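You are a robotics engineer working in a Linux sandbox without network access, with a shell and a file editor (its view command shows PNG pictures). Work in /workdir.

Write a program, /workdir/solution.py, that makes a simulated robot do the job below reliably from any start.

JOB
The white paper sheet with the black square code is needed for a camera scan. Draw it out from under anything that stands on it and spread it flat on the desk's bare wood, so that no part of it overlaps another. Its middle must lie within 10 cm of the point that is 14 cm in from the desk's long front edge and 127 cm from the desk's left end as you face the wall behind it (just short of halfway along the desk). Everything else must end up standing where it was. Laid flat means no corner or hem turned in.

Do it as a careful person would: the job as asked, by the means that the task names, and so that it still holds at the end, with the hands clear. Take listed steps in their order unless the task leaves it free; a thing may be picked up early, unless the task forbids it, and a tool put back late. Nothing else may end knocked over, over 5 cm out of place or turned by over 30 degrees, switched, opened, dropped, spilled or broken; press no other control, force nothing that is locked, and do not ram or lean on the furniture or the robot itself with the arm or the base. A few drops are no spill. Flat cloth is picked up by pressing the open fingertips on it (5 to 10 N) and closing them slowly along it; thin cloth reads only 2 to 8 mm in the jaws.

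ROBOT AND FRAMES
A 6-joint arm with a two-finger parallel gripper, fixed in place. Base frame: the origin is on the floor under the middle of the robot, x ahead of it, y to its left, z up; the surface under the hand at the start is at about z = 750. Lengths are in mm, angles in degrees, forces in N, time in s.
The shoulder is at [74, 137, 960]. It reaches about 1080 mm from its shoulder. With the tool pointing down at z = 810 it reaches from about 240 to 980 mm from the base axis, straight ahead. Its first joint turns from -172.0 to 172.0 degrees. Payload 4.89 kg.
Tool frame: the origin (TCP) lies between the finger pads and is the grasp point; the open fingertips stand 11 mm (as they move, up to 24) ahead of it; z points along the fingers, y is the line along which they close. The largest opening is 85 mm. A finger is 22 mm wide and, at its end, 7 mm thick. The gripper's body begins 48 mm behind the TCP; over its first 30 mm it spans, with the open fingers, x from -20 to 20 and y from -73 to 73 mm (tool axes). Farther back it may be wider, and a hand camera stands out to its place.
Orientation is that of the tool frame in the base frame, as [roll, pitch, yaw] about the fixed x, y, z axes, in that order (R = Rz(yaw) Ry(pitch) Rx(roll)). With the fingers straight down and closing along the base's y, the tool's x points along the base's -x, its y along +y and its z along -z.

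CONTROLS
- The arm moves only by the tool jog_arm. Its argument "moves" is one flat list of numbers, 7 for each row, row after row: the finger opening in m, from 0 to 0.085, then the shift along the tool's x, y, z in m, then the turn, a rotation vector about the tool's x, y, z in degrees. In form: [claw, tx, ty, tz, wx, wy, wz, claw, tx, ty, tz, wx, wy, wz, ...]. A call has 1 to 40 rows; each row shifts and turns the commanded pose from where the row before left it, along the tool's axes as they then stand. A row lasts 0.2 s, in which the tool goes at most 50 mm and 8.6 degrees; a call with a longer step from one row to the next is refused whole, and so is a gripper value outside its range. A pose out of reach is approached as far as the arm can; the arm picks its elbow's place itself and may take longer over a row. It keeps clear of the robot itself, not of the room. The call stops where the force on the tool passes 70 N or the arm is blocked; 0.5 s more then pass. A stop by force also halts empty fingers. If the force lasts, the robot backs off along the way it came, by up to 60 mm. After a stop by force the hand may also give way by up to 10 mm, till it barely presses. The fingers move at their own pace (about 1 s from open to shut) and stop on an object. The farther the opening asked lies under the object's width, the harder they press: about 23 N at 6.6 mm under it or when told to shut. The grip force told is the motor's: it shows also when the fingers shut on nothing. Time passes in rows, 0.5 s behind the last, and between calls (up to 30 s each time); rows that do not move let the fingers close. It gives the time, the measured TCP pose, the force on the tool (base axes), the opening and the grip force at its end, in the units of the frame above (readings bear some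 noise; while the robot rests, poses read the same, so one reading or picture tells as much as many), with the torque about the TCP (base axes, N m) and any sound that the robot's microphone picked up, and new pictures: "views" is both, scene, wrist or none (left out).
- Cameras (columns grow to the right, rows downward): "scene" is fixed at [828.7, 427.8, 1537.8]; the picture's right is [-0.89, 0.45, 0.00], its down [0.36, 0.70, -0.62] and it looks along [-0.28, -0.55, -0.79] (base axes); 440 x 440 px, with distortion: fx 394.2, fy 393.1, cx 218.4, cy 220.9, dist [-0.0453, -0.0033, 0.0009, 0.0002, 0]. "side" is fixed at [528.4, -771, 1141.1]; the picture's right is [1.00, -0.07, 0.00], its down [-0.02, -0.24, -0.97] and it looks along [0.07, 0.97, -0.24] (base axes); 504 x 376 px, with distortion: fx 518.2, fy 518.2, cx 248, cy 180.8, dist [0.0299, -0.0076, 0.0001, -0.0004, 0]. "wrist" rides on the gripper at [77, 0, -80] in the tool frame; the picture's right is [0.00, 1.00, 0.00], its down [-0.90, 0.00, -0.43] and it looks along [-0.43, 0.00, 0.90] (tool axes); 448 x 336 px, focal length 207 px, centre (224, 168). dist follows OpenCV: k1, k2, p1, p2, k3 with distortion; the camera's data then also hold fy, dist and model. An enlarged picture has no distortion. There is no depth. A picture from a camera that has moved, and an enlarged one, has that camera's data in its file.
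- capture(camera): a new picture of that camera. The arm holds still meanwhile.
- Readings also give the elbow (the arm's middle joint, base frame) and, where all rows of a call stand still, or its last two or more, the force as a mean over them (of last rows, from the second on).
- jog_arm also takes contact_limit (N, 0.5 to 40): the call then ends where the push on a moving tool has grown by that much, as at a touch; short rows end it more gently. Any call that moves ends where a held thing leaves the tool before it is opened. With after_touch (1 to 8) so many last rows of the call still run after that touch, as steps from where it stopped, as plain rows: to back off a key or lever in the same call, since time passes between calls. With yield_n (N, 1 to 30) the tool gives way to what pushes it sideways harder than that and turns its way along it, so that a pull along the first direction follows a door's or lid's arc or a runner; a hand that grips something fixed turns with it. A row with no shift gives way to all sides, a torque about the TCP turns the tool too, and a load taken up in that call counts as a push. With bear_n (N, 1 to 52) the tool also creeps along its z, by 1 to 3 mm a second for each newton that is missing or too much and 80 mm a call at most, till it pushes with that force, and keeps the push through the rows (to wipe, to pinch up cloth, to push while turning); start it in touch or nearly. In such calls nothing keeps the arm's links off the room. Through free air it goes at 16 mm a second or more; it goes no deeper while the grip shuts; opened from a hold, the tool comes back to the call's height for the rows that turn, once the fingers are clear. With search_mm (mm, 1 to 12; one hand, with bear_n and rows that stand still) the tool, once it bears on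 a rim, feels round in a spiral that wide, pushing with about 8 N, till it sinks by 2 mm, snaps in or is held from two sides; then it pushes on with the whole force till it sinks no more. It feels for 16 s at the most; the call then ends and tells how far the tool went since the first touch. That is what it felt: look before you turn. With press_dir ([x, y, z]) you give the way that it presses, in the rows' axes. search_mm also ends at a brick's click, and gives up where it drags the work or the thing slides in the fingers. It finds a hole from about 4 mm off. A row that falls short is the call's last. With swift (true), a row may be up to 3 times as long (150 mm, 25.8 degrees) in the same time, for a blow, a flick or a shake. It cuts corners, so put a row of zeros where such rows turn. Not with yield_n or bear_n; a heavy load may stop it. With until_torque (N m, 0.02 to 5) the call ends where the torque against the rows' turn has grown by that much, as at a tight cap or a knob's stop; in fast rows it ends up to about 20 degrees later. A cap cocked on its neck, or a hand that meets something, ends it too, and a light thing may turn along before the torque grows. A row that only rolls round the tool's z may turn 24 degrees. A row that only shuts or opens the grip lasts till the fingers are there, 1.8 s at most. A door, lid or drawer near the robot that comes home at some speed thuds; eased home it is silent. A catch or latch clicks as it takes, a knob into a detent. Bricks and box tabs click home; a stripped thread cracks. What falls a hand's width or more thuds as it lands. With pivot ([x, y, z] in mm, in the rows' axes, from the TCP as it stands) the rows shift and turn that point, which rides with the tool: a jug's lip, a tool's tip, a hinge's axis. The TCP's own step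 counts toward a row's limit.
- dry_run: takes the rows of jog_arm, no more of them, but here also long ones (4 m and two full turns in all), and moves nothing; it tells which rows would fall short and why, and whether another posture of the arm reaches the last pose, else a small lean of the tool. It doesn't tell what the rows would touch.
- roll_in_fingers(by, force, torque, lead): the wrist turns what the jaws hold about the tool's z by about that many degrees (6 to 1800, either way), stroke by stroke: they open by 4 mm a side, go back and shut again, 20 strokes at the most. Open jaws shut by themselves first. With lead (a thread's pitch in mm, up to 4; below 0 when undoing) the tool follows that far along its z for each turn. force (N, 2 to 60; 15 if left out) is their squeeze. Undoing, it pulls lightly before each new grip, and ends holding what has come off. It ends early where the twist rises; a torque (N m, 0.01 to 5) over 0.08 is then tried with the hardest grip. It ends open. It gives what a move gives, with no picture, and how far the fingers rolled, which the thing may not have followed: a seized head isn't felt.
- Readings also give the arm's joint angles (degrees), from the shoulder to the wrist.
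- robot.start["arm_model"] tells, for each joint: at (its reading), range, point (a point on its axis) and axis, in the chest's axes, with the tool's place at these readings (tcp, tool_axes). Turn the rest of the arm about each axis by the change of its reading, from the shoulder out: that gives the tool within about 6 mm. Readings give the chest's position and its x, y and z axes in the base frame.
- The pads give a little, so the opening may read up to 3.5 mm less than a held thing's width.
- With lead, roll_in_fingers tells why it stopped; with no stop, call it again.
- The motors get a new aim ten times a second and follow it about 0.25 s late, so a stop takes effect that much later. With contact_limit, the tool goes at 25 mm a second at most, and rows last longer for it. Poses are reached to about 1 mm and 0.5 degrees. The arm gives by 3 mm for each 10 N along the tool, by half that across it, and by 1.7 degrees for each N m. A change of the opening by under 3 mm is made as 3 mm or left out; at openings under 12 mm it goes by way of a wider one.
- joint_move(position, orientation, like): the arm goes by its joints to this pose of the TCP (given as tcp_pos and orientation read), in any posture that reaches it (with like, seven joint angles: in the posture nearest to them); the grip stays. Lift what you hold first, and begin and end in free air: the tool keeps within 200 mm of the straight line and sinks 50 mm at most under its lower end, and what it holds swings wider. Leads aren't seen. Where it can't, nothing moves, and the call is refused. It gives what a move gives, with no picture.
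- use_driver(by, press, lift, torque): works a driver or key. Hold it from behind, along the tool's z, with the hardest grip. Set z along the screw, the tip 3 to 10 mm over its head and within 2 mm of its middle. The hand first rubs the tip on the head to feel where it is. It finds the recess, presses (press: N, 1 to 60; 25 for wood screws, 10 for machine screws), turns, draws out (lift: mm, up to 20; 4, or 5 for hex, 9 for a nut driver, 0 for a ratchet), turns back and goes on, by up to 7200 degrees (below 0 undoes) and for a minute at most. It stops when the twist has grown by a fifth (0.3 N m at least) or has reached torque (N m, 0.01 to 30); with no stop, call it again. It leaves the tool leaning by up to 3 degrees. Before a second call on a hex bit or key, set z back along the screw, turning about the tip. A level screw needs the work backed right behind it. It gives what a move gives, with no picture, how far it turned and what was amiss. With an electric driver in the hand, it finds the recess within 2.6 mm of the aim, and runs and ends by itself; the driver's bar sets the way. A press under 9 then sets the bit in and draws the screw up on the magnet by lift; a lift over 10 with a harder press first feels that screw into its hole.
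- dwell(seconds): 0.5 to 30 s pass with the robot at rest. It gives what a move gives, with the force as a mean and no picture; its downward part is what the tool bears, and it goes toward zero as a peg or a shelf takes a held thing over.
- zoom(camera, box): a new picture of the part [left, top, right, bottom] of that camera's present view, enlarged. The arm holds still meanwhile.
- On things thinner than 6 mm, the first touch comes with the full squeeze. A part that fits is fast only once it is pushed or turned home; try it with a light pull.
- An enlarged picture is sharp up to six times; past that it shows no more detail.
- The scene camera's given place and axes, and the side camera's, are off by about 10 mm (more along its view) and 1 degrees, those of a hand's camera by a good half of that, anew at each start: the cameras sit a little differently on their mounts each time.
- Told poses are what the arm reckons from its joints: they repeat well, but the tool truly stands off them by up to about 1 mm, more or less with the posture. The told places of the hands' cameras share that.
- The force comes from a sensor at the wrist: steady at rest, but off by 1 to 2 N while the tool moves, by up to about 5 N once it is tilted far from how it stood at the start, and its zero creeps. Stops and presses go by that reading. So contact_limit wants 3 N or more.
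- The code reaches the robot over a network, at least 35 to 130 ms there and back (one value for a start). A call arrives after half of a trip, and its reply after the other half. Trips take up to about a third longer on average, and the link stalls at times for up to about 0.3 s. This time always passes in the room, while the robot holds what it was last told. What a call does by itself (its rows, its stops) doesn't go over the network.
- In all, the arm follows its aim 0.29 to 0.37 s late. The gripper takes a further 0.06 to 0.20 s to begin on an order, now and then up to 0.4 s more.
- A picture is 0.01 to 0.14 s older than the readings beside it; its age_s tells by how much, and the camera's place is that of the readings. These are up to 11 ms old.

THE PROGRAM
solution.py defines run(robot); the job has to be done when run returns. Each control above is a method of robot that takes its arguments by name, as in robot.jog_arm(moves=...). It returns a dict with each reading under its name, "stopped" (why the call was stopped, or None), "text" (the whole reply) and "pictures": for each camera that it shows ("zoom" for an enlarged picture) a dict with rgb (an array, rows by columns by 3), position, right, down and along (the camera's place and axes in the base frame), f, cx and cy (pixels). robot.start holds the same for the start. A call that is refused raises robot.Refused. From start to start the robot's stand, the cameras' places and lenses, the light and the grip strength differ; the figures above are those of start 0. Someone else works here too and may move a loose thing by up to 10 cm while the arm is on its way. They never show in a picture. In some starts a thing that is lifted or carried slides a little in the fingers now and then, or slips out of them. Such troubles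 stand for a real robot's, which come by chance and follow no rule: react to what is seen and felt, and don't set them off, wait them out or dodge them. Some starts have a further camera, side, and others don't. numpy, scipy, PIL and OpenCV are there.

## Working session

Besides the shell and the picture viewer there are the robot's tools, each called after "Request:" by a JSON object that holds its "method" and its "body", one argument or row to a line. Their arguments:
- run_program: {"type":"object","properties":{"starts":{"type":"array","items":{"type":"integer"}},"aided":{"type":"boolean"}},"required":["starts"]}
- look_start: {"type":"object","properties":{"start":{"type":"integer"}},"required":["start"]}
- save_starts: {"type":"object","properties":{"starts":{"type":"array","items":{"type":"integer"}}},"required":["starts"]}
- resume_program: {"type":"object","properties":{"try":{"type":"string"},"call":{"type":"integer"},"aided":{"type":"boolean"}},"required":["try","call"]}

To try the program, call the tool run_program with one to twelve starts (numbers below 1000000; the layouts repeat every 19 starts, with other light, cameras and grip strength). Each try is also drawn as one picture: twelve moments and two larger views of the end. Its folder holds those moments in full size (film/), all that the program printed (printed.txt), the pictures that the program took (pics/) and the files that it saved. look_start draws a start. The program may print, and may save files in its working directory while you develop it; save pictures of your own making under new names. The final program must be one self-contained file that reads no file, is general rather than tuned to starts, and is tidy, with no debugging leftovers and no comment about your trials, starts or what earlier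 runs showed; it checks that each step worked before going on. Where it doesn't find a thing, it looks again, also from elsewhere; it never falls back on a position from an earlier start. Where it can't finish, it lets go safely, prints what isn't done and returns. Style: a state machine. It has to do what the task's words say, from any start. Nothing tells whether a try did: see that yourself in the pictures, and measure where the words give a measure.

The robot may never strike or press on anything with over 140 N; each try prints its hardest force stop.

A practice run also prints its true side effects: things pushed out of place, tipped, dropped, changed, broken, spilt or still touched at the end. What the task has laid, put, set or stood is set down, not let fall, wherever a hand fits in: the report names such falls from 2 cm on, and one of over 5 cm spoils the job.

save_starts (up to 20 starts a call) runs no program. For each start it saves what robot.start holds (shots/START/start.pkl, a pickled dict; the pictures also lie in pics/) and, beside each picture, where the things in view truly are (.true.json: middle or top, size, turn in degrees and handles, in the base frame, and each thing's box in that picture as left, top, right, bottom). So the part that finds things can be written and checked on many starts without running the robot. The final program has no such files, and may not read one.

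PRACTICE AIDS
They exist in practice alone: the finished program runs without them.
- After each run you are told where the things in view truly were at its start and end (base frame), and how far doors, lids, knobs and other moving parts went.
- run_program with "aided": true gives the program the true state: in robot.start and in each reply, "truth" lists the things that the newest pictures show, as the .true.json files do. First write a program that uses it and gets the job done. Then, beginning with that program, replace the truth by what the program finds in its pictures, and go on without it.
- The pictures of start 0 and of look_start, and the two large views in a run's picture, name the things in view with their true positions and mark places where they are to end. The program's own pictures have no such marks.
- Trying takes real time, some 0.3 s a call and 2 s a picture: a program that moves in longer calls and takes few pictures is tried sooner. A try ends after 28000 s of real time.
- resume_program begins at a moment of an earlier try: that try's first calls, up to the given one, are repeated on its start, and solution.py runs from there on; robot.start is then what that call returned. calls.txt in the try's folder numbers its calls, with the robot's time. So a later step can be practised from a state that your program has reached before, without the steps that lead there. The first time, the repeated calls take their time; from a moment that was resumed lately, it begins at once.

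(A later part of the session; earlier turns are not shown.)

View /workdir/pics/m_scene0.png

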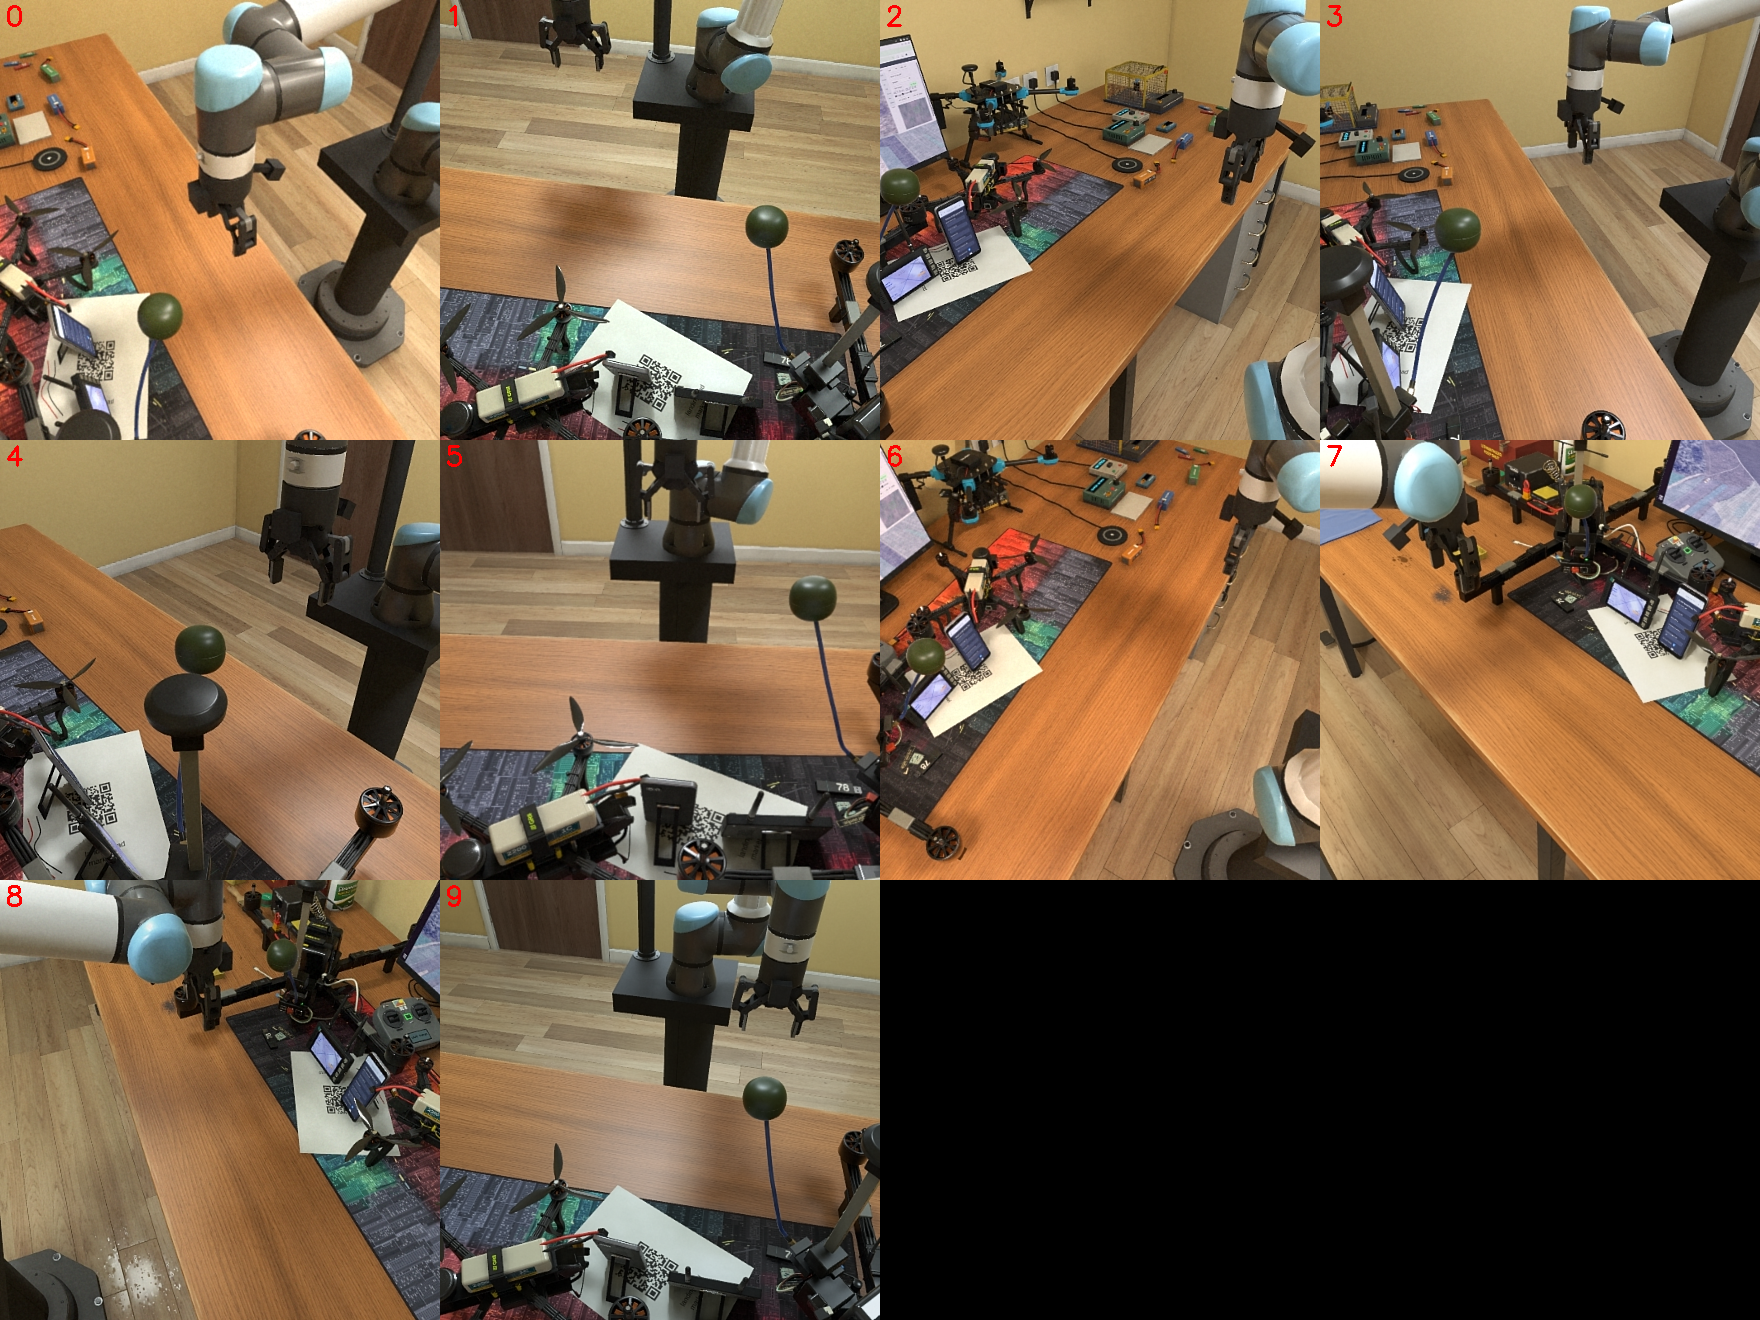

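View /workdir/pics/m_wrist0.png

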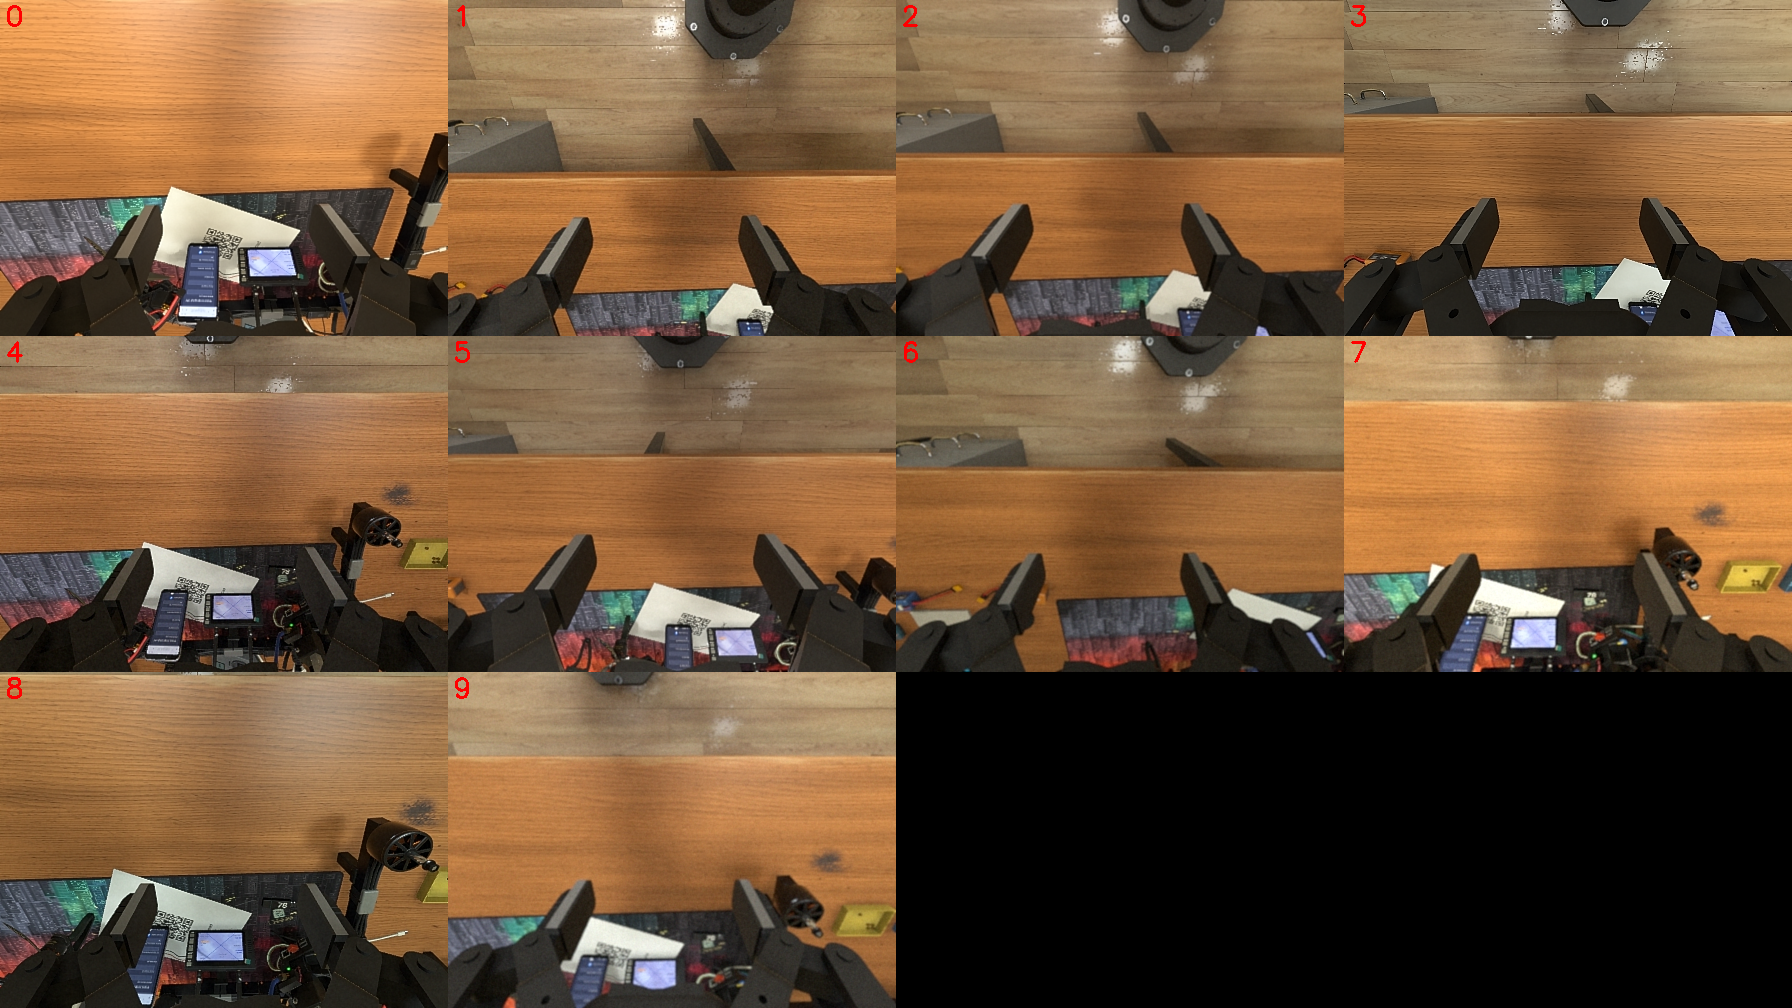

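View /workdir/pics/m_side0.png

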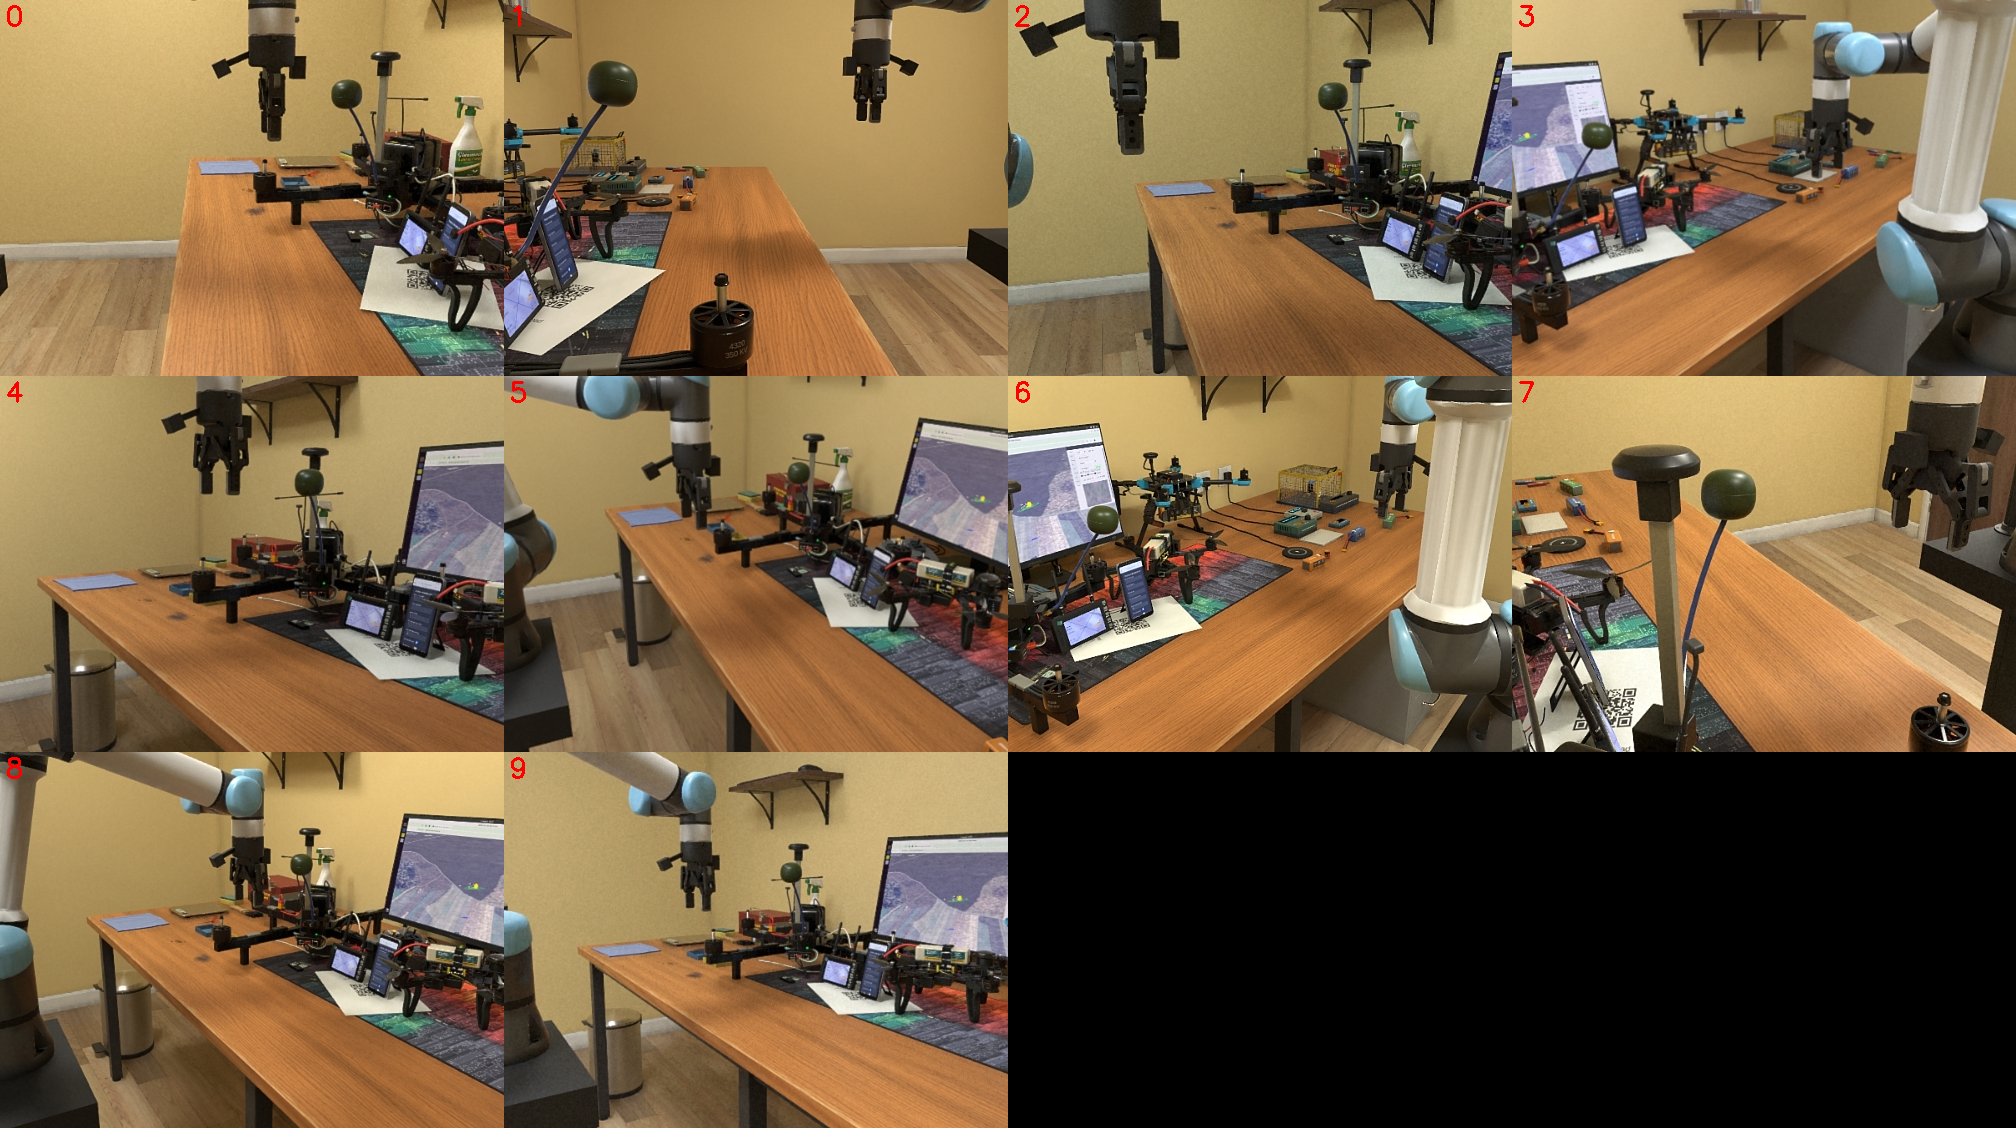

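```bash
cd /workdir; python3 -c "
import json,glob
T={}
for i in range(0,13,3):
  for cam in ['scene','wrist','side']:
    for t in json.load(open(f'shots/{i}/pics/000_{cam}.true.json'))['things']:
        T[(t['name'],tuple(t.get('centre',t.get('top'))))]=t
for k,t in T.items(): print({a:b for a,b in t.items() if a!='box'})
" | cut -c1-260
```

```text
{'name': 'marker sheet', 'centre': [917.0, 63.0, 753.0], 'corners': [[1071.0, 160.0, 754.0], [877.0, 240.0, 753.0], [763.0, -34.0, 753.0], [957.0, -115.0, 753.0]], 'top_z': 754.0, 'own_corners': [[877.0, 240.0, 753.0], [763.0, -34.0, 753.0], [957.0, -115.0, 75
{'name': 'desk front strip', 'top': [600.0, -320.0, 750.0], 'size': [1200.0, 250.0], 'yaw': -90.0}
{'name': 'lock nut', 'centre': [857.0, -106.0, 877.0], 'size': [9.0, 8.0, 6.0], 'yaw': -90.0, 'tilt': 0, 'foot_top_z': [874.0, 880.0]}
{'name': 'aisle side propeller', 'centre': [851.0, -90.0, 870.0], 'size': [141.0, 150.0, 8.0], 'yaw': -90.0, 'tilt': 0, 'foot_top_z': [866.0, 874.0]}
{'name': 'aisle side small motor', 'centre': [857.0, -106.0, 857.0], 'handles': [[857.0, -106.0, 860.0]], 'moves': 'turns', 'axis': [0.0, 0.0, 1.0], 'pivot': [857.0, -106.0, 850.0], 'now': 0.0, 'shut_open': [0.0, 360.0]}
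{'name': 'propeller nut', 'centre': [659.0, 397.0, 907.0], 'size': [13.0, 11.0, 8.0], 'yaw': -90.0, 'tilt': 0, 'foot_top_z': [903.0, 911.0]}
{'name': 'aisle side heavy motor', 'centre': [659.0, 397.0, 860.0], 'handles': [[659.0, 397.0, 852.0]], 'moves': 'turns', 'axis': [0.0, 0.0, 1.0], 'pivot': [659.0, 397.0, 842.0], 'now': -0.0, 'shut_open': [0.0, 360.0]}
{'name': 'phone', 'centre': [930.0, 24.0, 828.0], 'size': [72.0, 152.0, 8.0], 'yaw': -93.0, 'tilt': 77, 'foot_top_z': [753.0, 904.0]}
{'name': 'inner whip aerial', 'centre': [962.0, 131.0, 875.0], 'handles': [[968.0, 130.0, 899.0]], 'moves': 'turns', 'axis': [0.01, -1.0, 0.0], 'pivot': [952.0, 132.0, 837.0], 'now': -0.0, 'shut_open': [0.0, 75.0]}
{'name': 'outer whip aerial', 'centre': [961.0, 207.0, 877.0], 'handles': [[967.0, 206.0, 900.0]], 'moves': 'turns', 'axis': [0.01, -1.0, 0.0], 'pivot': [951.0, 209.0, 837.0], 'now': -0.0, 'shut_open': [0.0, 75.0]}
{'name': 'video receiver', 'centre': [938.0, 172.0, 793.0], 'size': [141.0, 79.0, 15.0], 'yaw': -89.0, 'tilt': 73, 'foot_top_z': [753.0, 833.0]}
{'name': 'usb stick', 'centre': [844.0, 294.0, 758.0], 'size': [20.0, 10.0, 71.0], 'yaw': -4.0, 'tilt': 90, 'foot_top_z': [753.0, 762.0]}
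{'name': 'phone stand', 'centre': [965.0, 22.0, 784.0], 'handles': [[980.0, 21.0, 759.0]], 'moves': 'turns', 'axis': [-0.05, -1.0, 0.0], 'pivot': [937.0, 24.0, 831.0], 'now': 44.0, 'shut_open': [0.0, 44.0]}
{'name': 'propeller nut', 'centre': [1035.0, 64.0, 911.0], 'size': [13.0, 11.0, 8.0], 'yaw': -90.0, 'tilt': 0, 'foot_top_z': [907.0, 915.0]}
{'name': 'inner heavy motor', 'centre': [1035.0, 64.0, 864.0], 'handles': [[1035.0, 64.0, 856.0]], 'moves': 'turns', 'axis': [0.0, 0.0, 1.0], 'pivot': [1035.0, 64.0, 846.0], 'now': -0.0, 'shut_open': [0.0, 360.0]}
{'name': 'cream flight battery', 'centre': [984.0, -91.0, 881.0], 'size': [182.0, 136.0, 49.0], 'yaw': -90.0, 'tilt': 0, 'foot_top_z': [856.0, 906.0]}
{'name': 'cream flight battery', 'centre': [984.0, -90.0, 881.0], 'size': [182.0, 136.0, 49.0], 'yaw': -90.0, 'tilt': 0, 'foot_top_z': [856.0, 906.0]}
{'name': 'outer propeller', 'centre': [948.0, -293.0, 870.0], 'size': [147.0, 147.0, 8.0], 'yaw': -90.0, 'tilt': 0, 'foot_top_z': [866.0, 874.0]}
{'name': 'long-legged drone', 'centre': [1015.0, -132.0, 828.0], 'size': [337.0, 352.0, 151.0], 'yaw': -90.0, 'tilt': 0, 'foot_top_z': [753.0, 904.0]}
{'name': 'desk mat', 'centre': [984.0, -28.0, 751.0], 'size': [900.0, 400.0, 3.0], 'yaw': -88.0, 'tilt': 0, 'foot_top_z': [750.0, 753.0]}
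{'name': 'outer whip aerial', 'centre': [961.0, 208.0, 877.0], 'handles': [[967.0, 207.0, 900.0]], 'moves': 'turns', 'axis': [0.01, -1.0, 0.0], 'pivot': [951.0, 209.0, 837.0], 'now': -0.0, 'shut_open': [0.0, 75.0]}
```

```bash
cd /workdir; cat > lib.py <<'E'
import numpy as np, cv2, pickle
from scipy.spatial.transform import Rotation as Rot
def Rm(r): return Rot.from_euler('xyz', r, degrees=True).as_matrix()
DOWN = np.diag([-1.0, 1.0, -1.0])
def rz(a): return Rot.from_euler('z', a, degrees=True).as_matrix()
def ry(a): return Rot.from_euler('y', a, degrees=True).as_matrix()
def rx(a): return Rot.from_euler('x', a, degrees=True).as_matrix()
def att(yaw=0, lean=0, roll=0):
    "lean>0: fingers point forward (+x before yaw); roll about tool z"
    return rz(yaw) @ ry(-lean) @ DOWN @ rz(roll)
class Arm:
    def __init__(s, robot):
        s.r = robot; s.last = robot.start; s.claw = min(85, robot.start['opening']); s.n=0
        s.sync()
    def sync(s):
        s.p = np.array(s.last['tcp_pos'], float); s.R = Rm(s.last['orientation'])
    def rows(s, p, R, step=40, turn=8, claw=None, p0=None, R0=None):
        p0 = s.p if p0 is None else p0; R0 = s.R if R0 is None else R0
        rv = Rot.from_matrix(R0.T @ R).as_rotvec(degrees=True)
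        n = int(max(1, np.ceil(np.linalg.norm(p - p0) / step), np.ceil(np.linalg.norm(rv) / turn)))
        out = []; Rc = R0
        for i in range(n):
            out.append([(s.claw if claw is None else claw) / 1000, *(Rc.T @ (p - p0) / n / 1000), *(rv / n)])
            Rc = Rc @ Rot.from_rotvec(rv / n, degrees=True).as_matrix()
        return out
    def jog(s, rows, **k):
        for i in range(0, len(rows), 40):
            s.last = s.r.jog_arm(moves=[float(v) for r in rows[i:i+40] for v in r], **k)
            if s.last['stopped']: print('STOP', s.last['stopped']); break
        s.sync(); return s.last
    def go(s, p, R=None, step=40, turn=8, claw=None, **k):
        if claw is not None: s.claw = claw
        R = s.R if R is None else R
        r = s.jog(s.rows(np.array(p, float), R, step, turn), **k)
        s.log('go')
        return r
    def grip(s, claw, n=1, **k):
        s.claw = claw
        r = s.jog([[claw/1000,0,0,0,0,0,0]]*n, **k); s.log('grip'); return r
    def log(s, t=''):
        l = s.last; print(t, l['time'], l['tcp_pos'], l['orientation'], 'F', l['contact_force'], 'M', l['moment'], 'op', l['opening'], l['finger_force'])
    def shot(s, name, cam='wrist', box=None):
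        if box is None: pic = s.r.capture(camera=cam)['pictures'][cam]
        else: pic = s.r.zoom(camera=cam, box=list(box))['pictures']['zoom']
        pickle.dump(pic, open(name + '.pkl', 'wb'))
        cv2.imwrite(name + '.png', pic['rgb'][:, :, ::-1])
        return pic
    def look(s, eye, at, roll=0):
        "pose with the wrist camera at eye looking at point at"
        a = np.array(at, float) - eye; a /= np.linalg.norm(a)
        right = np.cross([0,0,1.], a); right /= np.linalg.norm(right)
        down = np.cross(a, right)
        C = np.c_[right, down, a] @ rz(roll)
        T = np.c_[[0,1,0],[-0.9027,0,-0.4303],[-0.4303,0,0.9027]]
        R = Rot.from_matrix(C @ T.T).as_matrix()
        return np.array(eye) - R @ [77,0,-80], R
def proj(pic, P):
    d = np.atleast_2d(P) - pic['position']
    z = d @ pic['along']
    return np.c_[pic['cx'] + pic['f'] * (d @ pic['right']) / z, pic['cy'] + pic.get('fy',pic['f']) * (d @ pic['down']) / z]
def box_at(pic, P, zoom):
    u, v = proj(pic, P)[0]; h, w = pic['rgb'].shape[:2]
    bw, bh = w / zoom, h / zoom
    l = np.clip(u - bw / 2, 0, w - bw); t = np.clip(v - bh / 2, 0, h - bh)
    return [int(l), int(t), int(l + bw), int(t + bh)]
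E
cat > body.py <<'E'
def run(robot):
    a = Arm(robot)
    a.go([600, 60, 1100], DOWN)
    tgt = np.array([940, 80, 800.])
    for i, (eye, at) in enumerate([([620,70,1000],[940,70,700]), ([640,-250,1000],[940,80,690]), ([640,300,1100],[940,80,660]), ([640,70,1250],[800,70,750]), ([820,70,1300],[830,70,750])]):
        p, R = a.look(np.array(eye,float), at)
        a.go(p, R)
        pic = a.shot(f'v{i}')
        a.shot(f'v{i}z', box=box_at(pic, tgt, 2.2))
    a.go([560, 60, 1200], DOWN)
    for i, (eye, at) in enumerate([([500,100,1300],[700,900,750]), ([500,-100,1300],[700,-900,750])]):
        p, R = a.look(np.array(eye,float), at)
        a.go(p, R)
        pic = a.shot(f'e{i}')
        a.go([560, 60, 1200], DOWN)
E
cat > mk.sh <<'E'
cat lib.py ${1:-body.py} > solution.py
E
sh mk.sh
```

```text
(no output)
```

Request:
{"method": "run_program", "body": {
  "starts": [0],
  "aided": true
}}

```text
start 0: the program ran to its end; ended at 27 s after 23 calls; force stops 0; side effects: none; picture: runs/003_start0/film.png
truly, at the start (base frame, mm): marker sheet middle [917.0, 63.0, 753.0], its own corners [[877.0, 240.0, 753.0], [763.0, -34.0, 753.0], [957.0, -115.0, 753.0], [1071.0, 159.0, 754.0]], 100% lying open; desk front strip top [600.0, -320.0, 750.0], turned -90.0 degrees; lock nut middle [857.0, -106.0, 877.0], turned -90.0 degrees; aisle side propeller middle [851.0, -90.0, 870.0], turned -90.0 degrees; aisle side small motor middle [857.0, -106.0, 857.0], turned to 0.0 degrees (shut 0.0, open 360.0); propeller nut middle [659.0, 397.0, 907.0], turned -90.0 degrees; aisle side heavy motor middle [659.0, 397.0, 860.0], turned to -0.0 degrees (shut 0.0, open 360.0); phone middle [930.0, 24.0, 828.0], turned -93.0 degrees; inner whip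 aerial middle [962.0, 131.0, 875.0], turned to -0.0 degrees (shut 0.0, open 75.0); outer whip aerial middle [961.0, 207.0, 877.0], turned to -0.0 degrees (shut 0.0, open 75.0); video receiver middle [938.0, 172.0, 793.0], turned -89.0 degrees; usb stick middle [844.0, 294.0, 758.0], turned -4.0 degrees; phone stand middle [965.0, 22.0, 784.0], turned to 44.0 degrees (shut 0.0, open 44.0); propeller nut middle [1035.0, 64.0, 911.0], turned -90.0 degrees; inner heavy motor middle [1035.0, 64.0, 864.0], turned to -0.0 degrees (shut 0.0, open 360.0); cream flight battery middle [984.0, -91.0, 881.0], turned -90.0 degrees
truly, at the end (base frame, mm): marker sheet middle [917.0, 63.0, 753.0], its own corners [[877.0, 240.0, 753.0], [763.0, -34.0, 753.0], [957.0, -115.0, 753.0], [1071.0, 159.0, 754.0]], 100% lying open; desk front strip top [600.0, -320.0, 750.0], turned -90.0 degrees
truly, parts that move: aisle side small motor turns from 0 (shut) to 360 (open) degrees: 0 at the start, 0 to 0 on the way, 0 at the end; aisle side heavy motor turns from 0 (shut) to 360 (open) degrees: -0 at the start, -0 to -0 on the way, -0 at the end; inner whip aerial turns from 0 (shut) to 75 (open) degrees: -0 at the start, -0 to -0 on the way, -0 at the end; outer whip aerial turns from 0 (shut) to 75 (open) degrees: -0 at the start, -0 to -0 on the way, -0 at the end; phone stand turns from 0 (shut) to 44 (open) degrees: 44 at the start, 44 to 44 on the way, 44 at the end; inner heavy motor turns from 0 (shut) to 360 (open) degrees: -0 at the start, -0 to -0 on the way, -0 at the end; receiver power button slides from 0 (shut) to 1 (open) mm: -0 at the start, -0 to -0 on the way, -0 at the end; receiver search button slides from 0 (shut) to 1 (open) mm: -0 at the start, -0 to -0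 on the way, -0 at the end
go 1.3 [600.0, 59.4, 1099.7] [179.9, 0.1, 179.8] F [0.1, -0.5, -0.4] M [0.07, 0.02, -0.02] op 85.1 0.0
go 3.1 [720.4, 70.4, 953.5] [-179.8, 20.8, -179.9] F [1.5, 0.2, 1.6] M [-0.06, 0.28, -0.02] op 85.1 0.1
go 5.6 [712.4, -171.2, 968.1] [-179.9, 30.2, -132.1] F [0.8, 2.1, 1.7] M [-0.33, 0.22, -0.07] op 85.1 0.1
go 8.8 [715.6, 243.9, 1040.7] [-179.7, 15.1, 143.7] F [2.2, -1.5, -0.1] M [0.16, 0.32, -0.01] op 85.1 0.1
go 11.0 [706.1, 69.6, 1160.0] [179.3, -7.7, -179.8] F [-0.6, 0.1, -0.7] M [-0.01, -0.05, -0.02] op 85.1 0.2
go 12.6 [770.2, 70.0, 1174.1] [-179.9, -14.5, 180.0] F [-1.5, -0.9, -0.2] M [0.14, -0.22, -0.02] op 85.1 0.0
go 15.0 [559.6, 59.2, 1199.8] [179.8, -0.3, 180.0] F [0.4, -0.1, 0.0] M [0.01, 0.08, 0.0] op 85.1 0.1
go 18.0 [524.9, 204.3, 1271.6] [-179.7, 30.8, -103.9] F [-0.7, 1.1, 1.0] M [-0.17, -0.06, -0.09] op 85.1 0.0
go 21.1 [560.8, 60.3, 1199.7] [179.9, -0.2, -180.0] F [0.1, -0.3, 0.1] M [0.04, 0.03, 0.01] op 85.1 0.1
go 24.0 [526.4, -204.0, 1270.6] [179.8, 31.0, 104.3] F [3.4, -1.0, -0.1] M [0.07, 0.44, -0.21] op 85.1 0.1
go 27.1 [560.4, 59.7, 1200.4] [-179.9, 0.0, 179.6] F [0.3, -0.5, 0.4] M [0.08, 0.03, 0.0] op 85.1 0.1
```

```bash
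cd /workdir; ls runs/003_start0 runs/003_start0/*/ | head -70; cat > tile.py <<'E'
import sys,cv2,numpy as np
out,cols,scale=sys.argv[1],int(sys.argv[2]),float(sys.argv[3]);fs=sys.argv[4:]
ims=[cv2.resize(cv2.imread(f),None,fx=scale,fy=scale,interpolation=cv2.INTER_CUBIC if scale>1 else cv2.INTER_AREA) for f in fs]
h=max(a.shape[0] for a in ims);w=max(a.shape[1] for a in ims)
M=np.zeros((h*((len(ims)+cols-1)//cols),w*cols,3),np.uint8)
for k,a in enumerate(ims):
    cv2.putText(a,'/'.join(fs[k].split('/')[-1:])[:-4],(3,14),0,0.5,(255,0,255),1)
    M[k//cols*h:k//cols*h+a.shape[0],k%cols*w:k%cols*w+a.shape[1]]=a
cv2.imwrite(out,M);print(M.shape)
E
d=runs/003_start0; f=$(dirname $(find $d -name v0.png)); python3 tile.py pics/t.png 4 1 $f/v0.png $f/v0z.png $f/v1.png $f/v1z.png $f/v2.png $f/v2z.png $f/v3.png $f/v3z.png $f/v4.png $f/v4z.png $f/e0.png $f/e1.png
```

```text
runs/003_start0:
calls.txt
e0.pkl
e0.png
e1.pkl
e1.png
film
film.png
pics
printed.txt
solution.py
v0.pkl
v0.png
v0z.pkl
v0z.png
v1.pkl
v1.png
v1z.pkl
v1z.png
v2.pkl
v2.png
v2z.pkl
v2z.png
v3.pkl
v3.png
v3z.pkl
v3z.png
v4.pkl
v4.png
v4z.pkl
v4z.png

runs/003_start0/film/:
00_0s.png
01_0s.png
02_6s.png
03_6s.png
04_11s.png
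05_11s.png
06_18s.png
07_18s.png
08_24s.png
09_24s.png
10_27s.png
11_27s.png

runs/003_start0/pics/:
000_scene.json
000_scene.png
000_side.json
000_side.png
000_wrist.json
000_wrist.png
003_wrist.json
003_wrist.png
004_zoom.json
004_zoom.png
007_wrist.json
007_wrist.png
008_zoom.json
008_zoom.png
010_wrist.json
010_wrist.png
011_zoom.json
011_zoom.png
014_wrist.json
014_wrist.png
015_zoom.json
015_zoom.png
017_wrist.json
(1008, 1792, 3)
```

View /workdir/pics/t.png

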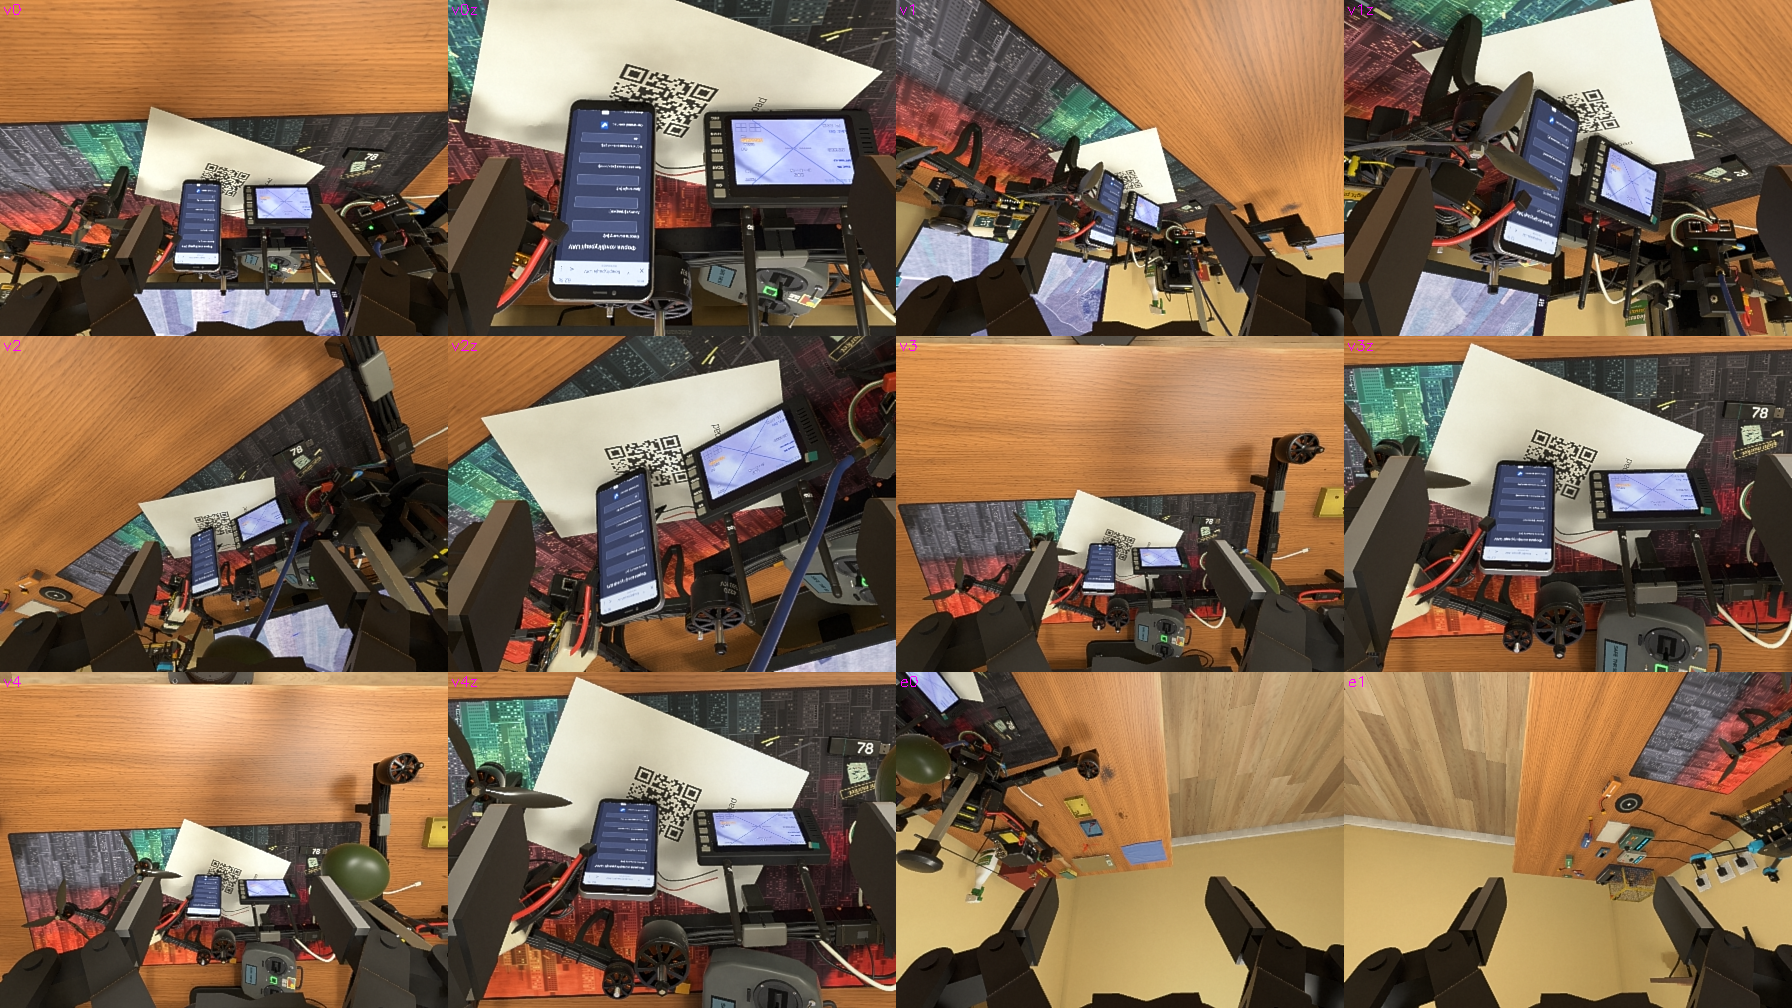

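```bash
cd /workdir; cat >> lib.py <<'E'
def ray(pic, u, v):
    return pic['along'] + pic['right'] * (u - pic['cx']) / pic['f'] + pic['down'] * (v - pic['cy']) / pic.get('fy', pic['f'])
def on_z(pic, u, v, z):
    d = ray(pic, u, v); return pic['position'] + d * (z - pic['position'][2]) / d[2]
E
python3 -c "
from lib import *
p=pickle.load(open('runs/003_start0/e0.pkl','rb'));print(on_z(p,275,196,750),on_z(p,266,5,750),on_z(p,180,204,750))
p=pickle.load(open('runs/003_start0/e1.pkl','rb'));print(on_z(p,170,202,750),on_z(p,184,5,750))
p=pickle.load(open('runs/003_start0/v4.pkl','rb'));print(on_z(p,200,12,750))
"
cat > body.py <<'E'
def run(robot):
    a = Arm(robot)
    T = {t['name']: t for t in robot.start['truth']}
    dy = T['marker sheet']['centre'][1] - 63
    for cam in ['scene', 'side']:
        pic = robot.start['pictures'][cam]
        for n, P in [('ph', [955, 24 + dy, 815]), ('rx', [965, 172 + dy, 815])]:
            d = np.linalg.norm(np.array(P) - pic['position'])
            z = pic['rgb'].shape[0] / (pic['f'] * 210 / d)
            try: a.shot(f'{cam}_{n}', cam, box_at(pic, np.array(P, float), z))
            except Exception as e: print(e)
E
sh mk.sh
```

```text
[ 476.77416019 1262.6633542   750.        ] [454.30499838 295.63148652 750.        ] [1078.83754857 1237.78048499  750.        ]
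[  471.23034794 -1375.18472718   750.        ] [ 460.99033757 -298.42563021  750.        ]
[459.85430976  14.81225468 750.        ]
```

Request:
{"method": "run_program", "body": {
  "starts": [5,7,10,8],
  "aided": true
}}

```text
start 5: the program ran to its end; ended at 0 s after 4 calls; force stops 0; side effects: none; picture: runs/004_start5/film.png
truly, at the start (base frame, mm): marker sheet middle [917.0, 13.0, 753.0], its own corners [[877.0, 190.0, 753.0], [763.0, -84.0, 753.0], [957.0, -165.0, 753.0], [1071.0, 109.0, 754.0]], 100% lying open; desk front strip top [600.0, -370.0, 750.0], turned -90.0 degrees
truly, at the end (base frame, mm): marker sheet middle [917.0, 13.0, 753.0], its own corners [[877.0, 190.0, 753.0], [763.0, -84.0, 753.0], [957.0, -165.0, 753.0], [1071.0, 109.0, 754.0]], 100% lying open; desk front strip top [600.0, -370.0, 750.0], turned -90.0 degrees

start 7: the program ran to its end; ended at 1 s after 4 calls; force stops 0; side effects: none; picture: runs/004_start7/film.png
truly, at the start (base frame, mm): marker sheet middle [917.0, -37.0, 753.0], its own corners [[877.0, 140.0, 753.0], [763.0, -134.0, 753.0], [957.0, -215.0, 753.0], [1071.0, 59.0, 754.0]], 100% lying open; desk front strip top [600.0, -420.0, 750.0], turned -90.0 degrees; propeller nut middle [659.0, 297.0, 907.0], turned -90.0 degrees; aisle side heavy motor middle [659.0, 297.0, 860.0], turned to -0.0 degrees (shut 0.0, open 360.0); usb stick middle [844.0, 194.0, 758.0], turned -4.0 degrees; outer whip aerial middle [961.0, 107.0, 877.0], turned to -0.0 degrees (shut 0.0, open 75.0)
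truly, at the end (base frame, mm): marker sheet middle [917.0, -37.0, 753.0], its own corners [[877.0, 140.0, 753.0], [763.0, -134.0, 753.0], [957.0, -215.0, 753.0], [1071.0, 59.0, 754.0]], 100% lying open; desk front strip top [600.0, -420.0, 750.0], turned -90.0 degrees; propeller nut middle [659.0, 297.0, 907.0], turned -90.0 degrees; aisle side heavy motor middle [659.0, 297.0, 860.0], turned to -0.0 degrees (shut 0.0, open 360.0); usb stick middle [844.0, 194.0, 758.0], turned -4.0 degrees; outer whip aerial middle [961.0, 107.0, 877.0], turned to -0.0 degrees (shut 0.0, open 75.0)
truly, parts that move: aisle side heavy motor turns from 0 (shut) to 360 (open) degrees: -0 at the start, -0 to -0 on the way, -0 at the end; outer whip aerial turns from 0 (shut) to 75 (open) degrees: -0 at the start, -0 to -0 on the way, -0 at the end

start 10: the program ran to its end; ended at 0 s after 4 calls; force stops 0; side effects: none; picture: runs/004_start10/film.png
truly, at the start (base frame, mm): marker sheet middle [917.0, -37.0, 753.0], its own corners [[877.0, 140.0, 753.0], [763.0, -134.0, 753.0], [957.0, -215.0, 753.0], [1071.0, 60.0, 754.0]], 100% lying open; desk front strip top [600.0, -420.0, 750.0], turned -90.0 degrees
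truly, at the end (base frame, mm): marker sheet middle [917.0, -37.0, 753.0], its own corners [[877.0, 140.0, 753.0], [763.0, -134.0, 753.0], [957.0, -215.0, 753.0], [1071.0, 60.0, 754.0]], 100% lying open; desk front strip top [600.0, -420.0, 750.0], turned -90.0 degrees

start 8: the program ran to its end; ended at 0 s after 4 calls; force stops 0; side effects: none; picture: runs/004_start8/film.png
truly, at the start (base frame, mm): marker sheet middle [917.0, 13.0, 753.0], its own corners [[877.0, 190.0, 753.0], [763.0, -84.0, 753.0], [957.0, -165.0, 753.0], [1071.0, 109.0, 754.0]], 100% lying open; desk front strip top [600.0, -370.0, 750.0], turned -90.0 degrees; propeller nut middle [659.0, 347.0, 907.0], turned -90.0 degrees; aisle side heavy motor middle [659.0, 347.0, 860.0], turned to -0.0 degrees (shut 0.0, open 360.0); usb stick middle [844.0, 244.0, 758.0], turned -4.0 degrees; outer whip aerial middle [961.0, 157.0, 877.0], turned to -0.0 degrees (shut 0.0, open 75.0); inner whip aerial middle [962.0, 81.0, 875.0], turned to -0.0 degrees (shut 0.0, open 75.0); video receiver middle [938.0, 122.0, 793.0], turned -89.0 degrees; phone middle [930.0, -26.0, 828.0], turned -93.0 degrees; aisle side propeller middle [851.0, -140.0, 870.0], turned -90.0 degrees; aisle side small motor middle [857.0, -156.0, 857.0], turned to 0.0 degrees (shut 0.0, open 360.0); phone stand middle [965.0, -28.0, 784.0], turned to 44.0 degrees (shut 0.0, open 44.0); propeller nut middle [1035.0, 14.0, 911.0], turned -90.0 degrees; heavy drone middle [1020.0, 375.0, 952.0], turned -90.0 degrees
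truly, at the end (base frame, mm): marker sheet middle [917.0, 13.0, 753.0], its own corners [[877.0, 190.0, 753.0], [763.0, -84.0, 753.0], [957.0, -165.0, 753.0], [1071.0, 109.0, 754.0]], 100% lying open; desk front strip top [600.0, -370.0, 750.0], turned -90.0 degrees; propeller nut middle [659.0, 347.0, 907.0], turned -90.0 degrees; aisle side heavy motor middle [659.0, 347.0, 860.0], turned to -0.0 degrees (shut 0.0, open 360.0); usb stick middle [844.0, 244.0, 758.0], turned -4.0 degrees; outer whip aerial middle [961.0, 157.0, 877.0], turned to -0.0 degrees (shut 0.0, open 75.0); inner whip aerial middle [962.0, 81.0, 875.0], turned to -0.0 degrees (shut 0.0, open 75.0); receiver power button middle [940.0, 60.0, 825.0], slid to -0.0 (shut 0.0, open 1.0); receiver search button middle [936.0, 60.0, 811.0], slid to -0.0 (shut 0.0, open 1.0); receiver band button middle [931.0, 60.0, 798.0], slid to -0.0 (shut 0.0, open 1.0); video receiver middle [938.0, 122.0, 793.0], turned -89.0 degrees; receiver channel button middle [927.0, 60.0, 784.0], slid to -0.0 (shut 0.0, open 1.0); receiver record button middle [923.0, 60.0, 771.0], slid to -0.0 (shut 0.0, open 1.0); phone middle [930.0, -26.0, 828.0], turned -93.0 degrees; aisle side propeller middle [851.0, -140.0, 870.0], turned -90.0 degrees; aisle side small motor middle [857.0, -156.0, 857.0], turned to 0.0 degrees (shut 0.0, open 360.0)
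truly, parts that move: aisle side heavy motor turns from 0 (shut) to 360 (open) degrees: -0 at the start, -0 to -0 on the way, -0 at the end; outer whip aerial turns from 0 (shut) to 75 (open) degrees: -0 at the start, -0 to -0 on the way, -0 at the end; inner whip aerial turns from 0 (shut) to 75 (open) degrees: -0 at the start, -0 to -0 on the way, -0 at the end; aisle side small motor turns from 0 (shut) to 360 (open) degrees: 0 at the start, 0 to 0 on the way, 0 at the end; phone stand turns from 0 (shut) to 44 (open) degrees: 44 at the start, 44 to 44 on the way, 44 at the end; receiver power button slides from 0 (shut) to 1 (open) mm: -0 at the start, -0 to -0 on the way, -0 at the end; receiver search button slides from 0 (shut) to 1 (open) mm: -0 at the start, -0 to -0 on the way, -0 at the end; receiver band button slides from 0 (shut) to 1 (open) mm: -0 at the start, -0 to -0 on the way, -0 at the end
```

```bash
cd /workdir; python3 tile.py pics/t.png 4 1 runs/004_start5/scene_{ph,rx}.png runs/004_start7/side_{ph,rx}.png runs/004_start10/side_{ph,rx}.png runs/004_start10/scene_{ph,rx}.png runs/004_start8/scene_{ph,rx}.png runs/004_start7/scene_{ph,rx}.png
```

```text
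(1320, 2016, 3)
```

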